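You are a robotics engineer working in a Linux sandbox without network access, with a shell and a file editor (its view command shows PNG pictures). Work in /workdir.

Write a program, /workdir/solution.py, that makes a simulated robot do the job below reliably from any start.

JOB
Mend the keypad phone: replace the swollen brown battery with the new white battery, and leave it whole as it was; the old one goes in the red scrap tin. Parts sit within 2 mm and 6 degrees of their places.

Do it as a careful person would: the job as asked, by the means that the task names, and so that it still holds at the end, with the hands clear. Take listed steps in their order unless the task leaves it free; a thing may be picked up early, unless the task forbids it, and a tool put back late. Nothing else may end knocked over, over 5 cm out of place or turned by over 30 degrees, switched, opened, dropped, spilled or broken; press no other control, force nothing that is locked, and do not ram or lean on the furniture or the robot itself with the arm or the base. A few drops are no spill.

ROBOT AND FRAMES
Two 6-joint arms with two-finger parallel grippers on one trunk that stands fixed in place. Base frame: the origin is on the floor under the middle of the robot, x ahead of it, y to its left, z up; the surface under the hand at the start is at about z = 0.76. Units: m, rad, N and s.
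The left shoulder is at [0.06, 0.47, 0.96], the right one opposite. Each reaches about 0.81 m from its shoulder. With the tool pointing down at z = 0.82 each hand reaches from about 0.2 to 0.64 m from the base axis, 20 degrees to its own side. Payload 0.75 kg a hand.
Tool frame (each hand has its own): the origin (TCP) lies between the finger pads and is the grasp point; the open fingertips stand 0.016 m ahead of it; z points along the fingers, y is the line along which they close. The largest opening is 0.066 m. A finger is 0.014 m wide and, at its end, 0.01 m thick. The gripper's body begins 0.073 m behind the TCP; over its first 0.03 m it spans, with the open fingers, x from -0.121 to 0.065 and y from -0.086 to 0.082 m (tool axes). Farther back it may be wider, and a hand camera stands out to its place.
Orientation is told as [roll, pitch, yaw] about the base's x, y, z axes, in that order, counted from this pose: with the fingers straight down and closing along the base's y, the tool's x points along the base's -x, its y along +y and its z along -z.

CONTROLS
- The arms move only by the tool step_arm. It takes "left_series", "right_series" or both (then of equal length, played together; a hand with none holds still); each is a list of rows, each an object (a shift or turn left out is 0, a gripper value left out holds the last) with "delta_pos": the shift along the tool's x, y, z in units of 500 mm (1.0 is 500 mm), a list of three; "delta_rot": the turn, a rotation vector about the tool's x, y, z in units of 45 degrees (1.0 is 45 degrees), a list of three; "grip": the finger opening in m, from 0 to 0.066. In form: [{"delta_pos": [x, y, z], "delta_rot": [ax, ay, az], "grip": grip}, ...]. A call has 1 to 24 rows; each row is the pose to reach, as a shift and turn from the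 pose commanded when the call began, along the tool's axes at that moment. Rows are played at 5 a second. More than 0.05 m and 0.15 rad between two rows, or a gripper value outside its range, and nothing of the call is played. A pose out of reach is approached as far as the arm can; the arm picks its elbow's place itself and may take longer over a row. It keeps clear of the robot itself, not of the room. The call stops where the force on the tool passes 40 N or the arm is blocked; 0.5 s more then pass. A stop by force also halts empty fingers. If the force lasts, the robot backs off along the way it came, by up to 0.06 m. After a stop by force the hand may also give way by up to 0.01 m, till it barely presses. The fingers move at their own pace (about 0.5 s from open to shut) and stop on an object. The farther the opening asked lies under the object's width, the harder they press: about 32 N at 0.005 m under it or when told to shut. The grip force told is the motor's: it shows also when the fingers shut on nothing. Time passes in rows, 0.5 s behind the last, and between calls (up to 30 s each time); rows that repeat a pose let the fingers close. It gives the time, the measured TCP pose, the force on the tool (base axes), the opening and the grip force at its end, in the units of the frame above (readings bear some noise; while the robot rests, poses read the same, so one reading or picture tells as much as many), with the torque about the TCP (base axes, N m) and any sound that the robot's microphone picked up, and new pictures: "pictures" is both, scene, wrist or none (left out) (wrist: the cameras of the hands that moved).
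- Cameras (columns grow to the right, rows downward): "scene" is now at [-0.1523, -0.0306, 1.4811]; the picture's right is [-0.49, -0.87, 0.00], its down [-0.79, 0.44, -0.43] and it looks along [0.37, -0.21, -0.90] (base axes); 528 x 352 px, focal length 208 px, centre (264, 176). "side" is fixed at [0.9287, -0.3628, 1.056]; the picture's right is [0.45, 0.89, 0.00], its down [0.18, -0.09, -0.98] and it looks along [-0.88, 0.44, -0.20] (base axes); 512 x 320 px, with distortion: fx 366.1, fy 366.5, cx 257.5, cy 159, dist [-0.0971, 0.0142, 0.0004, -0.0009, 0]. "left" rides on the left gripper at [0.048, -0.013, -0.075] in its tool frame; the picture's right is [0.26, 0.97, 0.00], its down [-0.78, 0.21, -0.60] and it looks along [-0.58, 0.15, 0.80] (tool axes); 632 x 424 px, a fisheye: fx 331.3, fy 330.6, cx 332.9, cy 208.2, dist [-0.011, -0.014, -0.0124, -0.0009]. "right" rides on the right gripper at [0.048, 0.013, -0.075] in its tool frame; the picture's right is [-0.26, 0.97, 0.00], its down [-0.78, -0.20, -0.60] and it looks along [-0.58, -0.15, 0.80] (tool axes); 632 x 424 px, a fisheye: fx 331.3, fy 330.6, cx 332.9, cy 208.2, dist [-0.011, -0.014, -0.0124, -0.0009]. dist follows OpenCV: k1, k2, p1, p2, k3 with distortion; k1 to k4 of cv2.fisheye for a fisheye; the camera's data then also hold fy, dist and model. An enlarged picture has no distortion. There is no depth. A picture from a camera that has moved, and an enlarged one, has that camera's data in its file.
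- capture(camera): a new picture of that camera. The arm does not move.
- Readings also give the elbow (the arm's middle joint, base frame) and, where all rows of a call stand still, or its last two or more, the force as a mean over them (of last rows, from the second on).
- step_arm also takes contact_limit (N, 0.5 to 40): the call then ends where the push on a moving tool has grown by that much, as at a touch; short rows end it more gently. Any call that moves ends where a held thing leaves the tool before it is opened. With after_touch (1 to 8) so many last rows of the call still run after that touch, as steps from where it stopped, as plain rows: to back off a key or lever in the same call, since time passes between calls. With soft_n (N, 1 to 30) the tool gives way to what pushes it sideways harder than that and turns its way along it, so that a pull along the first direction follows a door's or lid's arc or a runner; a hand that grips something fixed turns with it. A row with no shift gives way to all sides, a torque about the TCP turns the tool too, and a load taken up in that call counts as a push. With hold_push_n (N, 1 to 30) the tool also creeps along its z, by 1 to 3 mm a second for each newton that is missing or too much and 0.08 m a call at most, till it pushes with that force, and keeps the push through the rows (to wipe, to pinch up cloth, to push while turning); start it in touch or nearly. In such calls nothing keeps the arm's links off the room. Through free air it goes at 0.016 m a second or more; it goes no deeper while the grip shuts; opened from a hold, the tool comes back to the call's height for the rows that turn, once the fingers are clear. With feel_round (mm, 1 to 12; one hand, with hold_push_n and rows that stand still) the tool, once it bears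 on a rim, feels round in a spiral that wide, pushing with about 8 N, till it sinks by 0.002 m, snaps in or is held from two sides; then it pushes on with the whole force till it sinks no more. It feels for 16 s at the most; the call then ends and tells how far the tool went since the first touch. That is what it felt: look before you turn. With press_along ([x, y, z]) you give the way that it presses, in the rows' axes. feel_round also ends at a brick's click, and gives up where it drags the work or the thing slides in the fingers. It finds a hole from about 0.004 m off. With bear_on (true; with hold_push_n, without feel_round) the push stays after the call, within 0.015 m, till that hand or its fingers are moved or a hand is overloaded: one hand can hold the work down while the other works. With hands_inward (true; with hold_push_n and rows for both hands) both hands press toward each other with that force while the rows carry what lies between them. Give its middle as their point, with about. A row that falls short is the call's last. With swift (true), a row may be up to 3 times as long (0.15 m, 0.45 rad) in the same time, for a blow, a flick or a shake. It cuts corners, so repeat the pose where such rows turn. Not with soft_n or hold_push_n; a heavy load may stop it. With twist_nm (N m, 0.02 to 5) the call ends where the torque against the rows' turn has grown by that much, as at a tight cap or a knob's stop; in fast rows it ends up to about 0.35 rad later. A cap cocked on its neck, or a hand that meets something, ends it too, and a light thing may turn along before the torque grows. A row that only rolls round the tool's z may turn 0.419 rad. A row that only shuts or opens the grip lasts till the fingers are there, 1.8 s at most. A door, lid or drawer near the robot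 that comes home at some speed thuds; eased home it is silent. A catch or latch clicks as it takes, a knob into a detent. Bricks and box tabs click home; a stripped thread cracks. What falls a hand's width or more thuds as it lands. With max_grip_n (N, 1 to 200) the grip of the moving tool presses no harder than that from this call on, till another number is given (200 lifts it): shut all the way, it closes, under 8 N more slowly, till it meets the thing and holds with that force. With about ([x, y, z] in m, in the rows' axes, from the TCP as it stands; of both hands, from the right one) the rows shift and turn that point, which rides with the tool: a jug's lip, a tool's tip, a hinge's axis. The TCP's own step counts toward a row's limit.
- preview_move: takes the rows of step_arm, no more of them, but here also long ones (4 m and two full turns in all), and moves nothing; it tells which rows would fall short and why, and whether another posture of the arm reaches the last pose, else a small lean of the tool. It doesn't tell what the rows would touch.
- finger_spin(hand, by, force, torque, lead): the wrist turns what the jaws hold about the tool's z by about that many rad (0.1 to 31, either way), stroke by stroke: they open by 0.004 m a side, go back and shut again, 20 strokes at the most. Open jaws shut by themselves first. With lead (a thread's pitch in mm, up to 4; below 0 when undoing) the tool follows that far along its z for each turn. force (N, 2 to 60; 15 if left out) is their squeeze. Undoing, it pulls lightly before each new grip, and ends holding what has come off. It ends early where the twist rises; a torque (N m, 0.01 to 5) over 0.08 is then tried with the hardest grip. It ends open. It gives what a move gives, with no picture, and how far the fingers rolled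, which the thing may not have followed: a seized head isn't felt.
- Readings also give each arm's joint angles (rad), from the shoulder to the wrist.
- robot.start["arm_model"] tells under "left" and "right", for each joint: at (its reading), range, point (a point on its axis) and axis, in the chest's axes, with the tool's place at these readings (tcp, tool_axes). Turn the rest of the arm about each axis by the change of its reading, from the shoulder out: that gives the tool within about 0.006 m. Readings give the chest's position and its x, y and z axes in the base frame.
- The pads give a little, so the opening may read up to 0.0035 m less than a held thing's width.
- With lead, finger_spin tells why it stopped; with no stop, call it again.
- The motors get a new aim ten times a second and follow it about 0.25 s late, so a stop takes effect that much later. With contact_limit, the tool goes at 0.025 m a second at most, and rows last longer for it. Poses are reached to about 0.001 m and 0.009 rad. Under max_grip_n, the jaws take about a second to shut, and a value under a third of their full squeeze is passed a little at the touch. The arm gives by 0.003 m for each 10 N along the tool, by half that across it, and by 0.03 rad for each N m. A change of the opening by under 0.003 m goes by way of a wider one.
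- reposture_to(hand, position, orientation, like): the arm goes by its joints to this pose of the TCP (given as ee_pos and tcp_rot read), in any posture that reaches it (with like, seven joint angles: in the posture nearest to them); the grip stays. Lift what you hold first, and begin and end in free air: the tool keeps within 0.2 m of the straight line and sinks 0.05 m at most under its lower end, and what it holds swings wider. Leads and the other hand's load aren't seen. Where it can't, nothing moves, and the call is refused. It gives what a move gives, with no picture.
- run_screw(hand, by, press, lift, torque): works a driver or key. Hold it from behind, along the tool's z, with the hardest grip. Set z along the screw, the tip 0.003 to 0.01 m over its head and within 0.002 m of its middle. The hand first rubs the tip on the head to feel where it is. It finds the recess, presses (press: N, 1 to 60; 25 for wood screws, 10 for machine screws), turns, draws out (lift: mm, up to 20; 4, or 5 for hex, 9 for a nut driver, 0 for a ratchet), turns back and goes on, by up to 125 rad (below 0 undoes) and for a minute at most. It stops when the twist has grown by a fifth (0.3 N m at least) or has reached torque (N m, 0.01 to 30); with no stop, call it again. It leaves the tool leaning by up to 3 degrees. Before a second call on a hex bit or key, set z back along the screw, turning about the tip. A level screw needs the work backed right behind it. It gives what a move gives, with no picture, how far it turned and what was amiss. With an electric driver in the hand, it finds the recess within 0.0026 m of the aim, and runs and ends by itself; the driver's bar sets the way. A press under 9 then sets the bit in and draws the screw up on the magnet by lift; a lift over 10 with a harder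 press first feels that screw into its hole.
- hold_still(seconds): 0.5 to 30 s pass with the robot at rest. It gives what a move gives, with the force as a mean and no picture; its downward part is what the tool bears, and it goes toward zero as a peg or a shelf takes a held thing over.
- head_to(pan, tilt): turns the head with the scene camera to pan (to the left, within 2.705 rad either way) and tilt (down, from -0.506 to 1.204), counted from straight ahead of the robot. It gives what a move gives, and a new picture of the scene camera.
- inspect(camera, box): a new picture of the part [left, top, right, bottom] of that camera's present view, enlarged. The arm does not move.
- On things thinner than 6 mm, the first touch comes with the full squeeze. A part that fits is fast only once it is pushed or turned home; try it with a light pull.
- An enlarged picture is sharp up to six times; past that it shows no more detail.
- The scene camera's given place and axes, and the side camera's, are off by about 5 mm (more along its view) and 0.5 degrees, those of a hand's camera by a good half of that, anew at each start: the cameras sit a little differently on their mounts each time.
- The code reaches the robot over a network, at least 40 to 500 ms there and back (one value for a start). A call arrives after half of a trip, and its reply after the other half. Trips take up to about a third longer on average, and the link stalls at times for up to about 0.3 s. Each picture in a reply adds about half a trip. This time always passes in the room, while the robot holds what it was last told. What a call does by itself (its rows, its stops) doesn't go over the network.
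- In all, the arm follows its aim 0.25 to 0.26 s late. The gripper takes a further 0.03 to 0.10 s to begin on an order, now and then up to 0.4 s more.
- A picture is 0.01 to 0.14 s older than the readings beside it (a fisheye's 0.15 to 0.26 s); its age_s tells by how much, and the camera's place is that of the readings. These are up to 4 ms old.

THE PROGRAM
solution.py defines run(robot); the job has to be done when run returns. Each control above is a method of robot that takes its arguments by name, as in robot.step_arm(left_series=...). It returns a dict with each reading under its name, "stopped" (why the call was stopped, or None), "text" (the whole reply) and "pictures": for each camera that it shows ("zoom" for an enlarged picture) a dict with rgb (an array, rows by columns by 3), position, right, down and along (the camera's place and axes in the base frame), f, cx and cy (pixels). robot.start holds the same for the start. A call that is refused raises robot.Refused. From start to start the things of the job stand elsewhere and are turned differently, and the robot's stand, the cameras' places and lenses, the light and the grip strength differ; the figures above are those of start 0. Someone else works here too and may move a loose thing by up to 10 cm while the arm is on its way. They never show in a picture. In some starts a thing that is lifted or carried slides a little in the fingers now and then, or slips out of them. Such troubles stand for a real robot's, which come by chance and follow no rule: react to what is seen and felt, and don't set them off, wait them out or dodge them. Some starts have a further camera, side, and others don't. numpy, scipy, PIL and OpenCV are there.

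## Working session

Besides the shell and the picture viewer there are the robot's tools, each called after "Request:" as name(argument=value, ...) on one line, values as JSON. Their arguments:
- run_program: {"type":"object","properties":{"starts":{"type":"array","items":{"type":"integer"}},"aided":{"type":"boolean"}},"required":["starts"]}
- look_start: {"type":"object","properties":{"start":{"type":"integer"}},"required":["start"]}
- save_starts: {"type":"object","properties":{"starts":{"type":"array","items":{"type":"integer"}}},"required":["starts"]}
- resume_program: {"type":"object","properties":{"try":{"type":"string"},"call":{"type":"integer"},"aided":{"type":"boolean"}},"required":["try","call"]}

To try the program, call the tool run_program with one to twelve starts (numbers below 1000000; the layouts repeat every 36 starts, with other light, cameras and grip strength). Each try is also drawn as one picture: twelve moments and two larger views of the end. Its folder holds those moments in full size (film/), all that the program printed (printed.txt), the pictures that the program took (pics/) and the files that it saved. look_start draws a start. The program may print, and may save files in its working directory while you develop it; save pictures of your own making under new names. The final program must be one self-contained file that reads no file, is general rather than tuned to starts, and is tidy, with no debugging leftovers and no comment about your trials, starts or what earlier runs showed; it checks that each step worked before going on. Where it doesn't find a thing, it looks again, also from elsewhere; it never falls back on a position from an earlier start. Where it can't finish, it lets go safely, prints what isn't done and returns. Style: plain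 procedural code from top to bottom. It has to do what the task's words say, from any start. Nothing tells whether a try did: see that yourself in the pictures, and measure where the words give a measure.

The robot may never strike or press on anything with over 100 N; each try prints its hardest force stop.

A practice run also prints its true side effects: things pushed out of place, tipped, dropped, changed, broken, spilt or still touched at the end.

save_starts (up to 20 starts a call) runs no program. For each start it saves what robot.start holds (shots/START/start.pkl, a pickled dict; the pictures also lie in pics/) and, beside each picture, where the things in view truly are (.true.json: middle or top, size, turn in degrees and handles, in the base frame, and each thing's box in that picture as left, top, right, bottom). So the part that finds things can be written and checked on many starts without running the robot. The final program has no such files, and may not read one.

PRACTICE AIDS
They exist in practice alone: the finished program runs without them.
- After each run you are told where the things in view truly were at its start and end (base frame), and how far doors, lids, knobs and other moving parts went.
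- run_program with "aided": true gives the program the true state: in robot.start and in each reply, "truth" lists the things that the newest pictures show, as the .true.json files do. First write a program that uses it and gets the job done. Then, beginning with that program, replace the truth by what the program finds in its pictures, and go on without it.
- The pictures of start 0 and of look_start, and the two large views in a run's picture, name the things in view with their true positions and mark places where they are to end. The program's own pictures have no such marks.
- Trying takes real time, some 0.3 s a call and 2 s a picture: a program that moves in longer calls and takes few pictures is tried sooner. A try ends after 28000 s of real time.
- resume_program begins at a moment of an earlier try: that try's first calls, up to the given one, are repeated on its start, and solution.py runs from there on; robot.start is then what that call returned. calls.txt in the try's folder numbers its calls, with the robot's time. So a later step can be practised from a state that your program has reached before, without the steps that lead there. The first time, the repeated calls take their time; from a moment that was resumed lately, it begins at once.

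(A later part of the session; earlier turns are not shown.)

View /workdir/pics/m0.png

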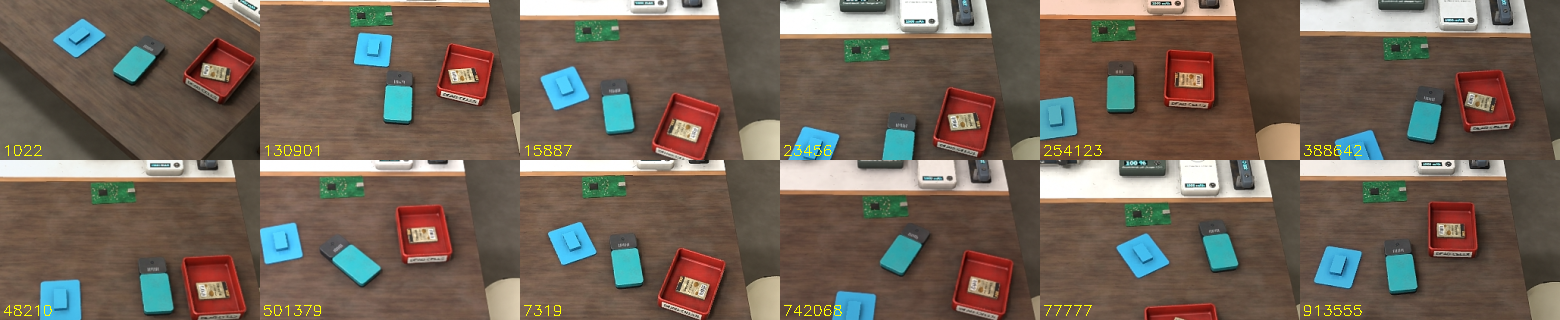

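View /workdir/runs/084_start48210/film.png

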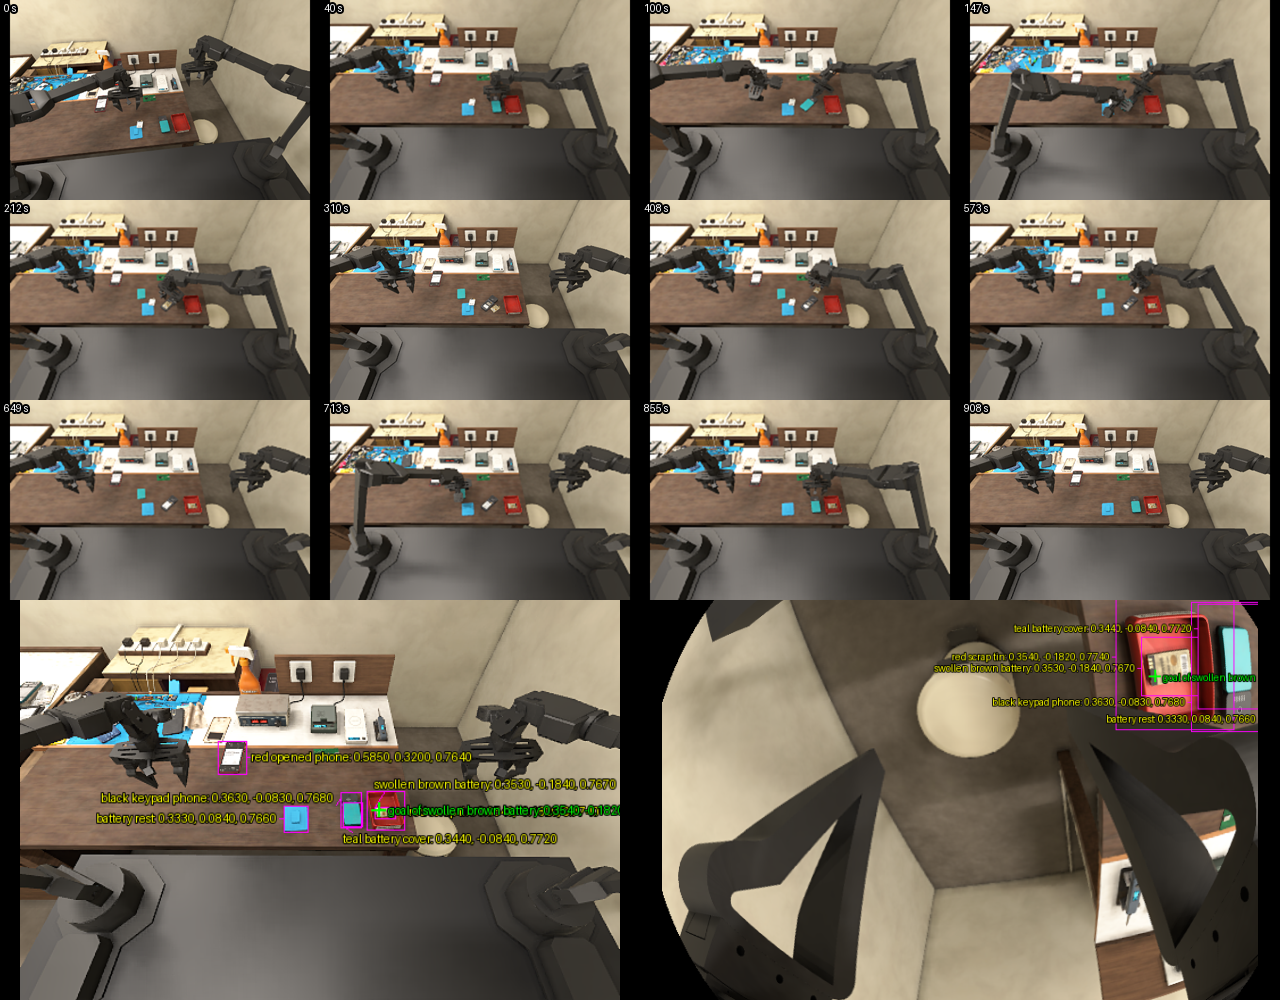

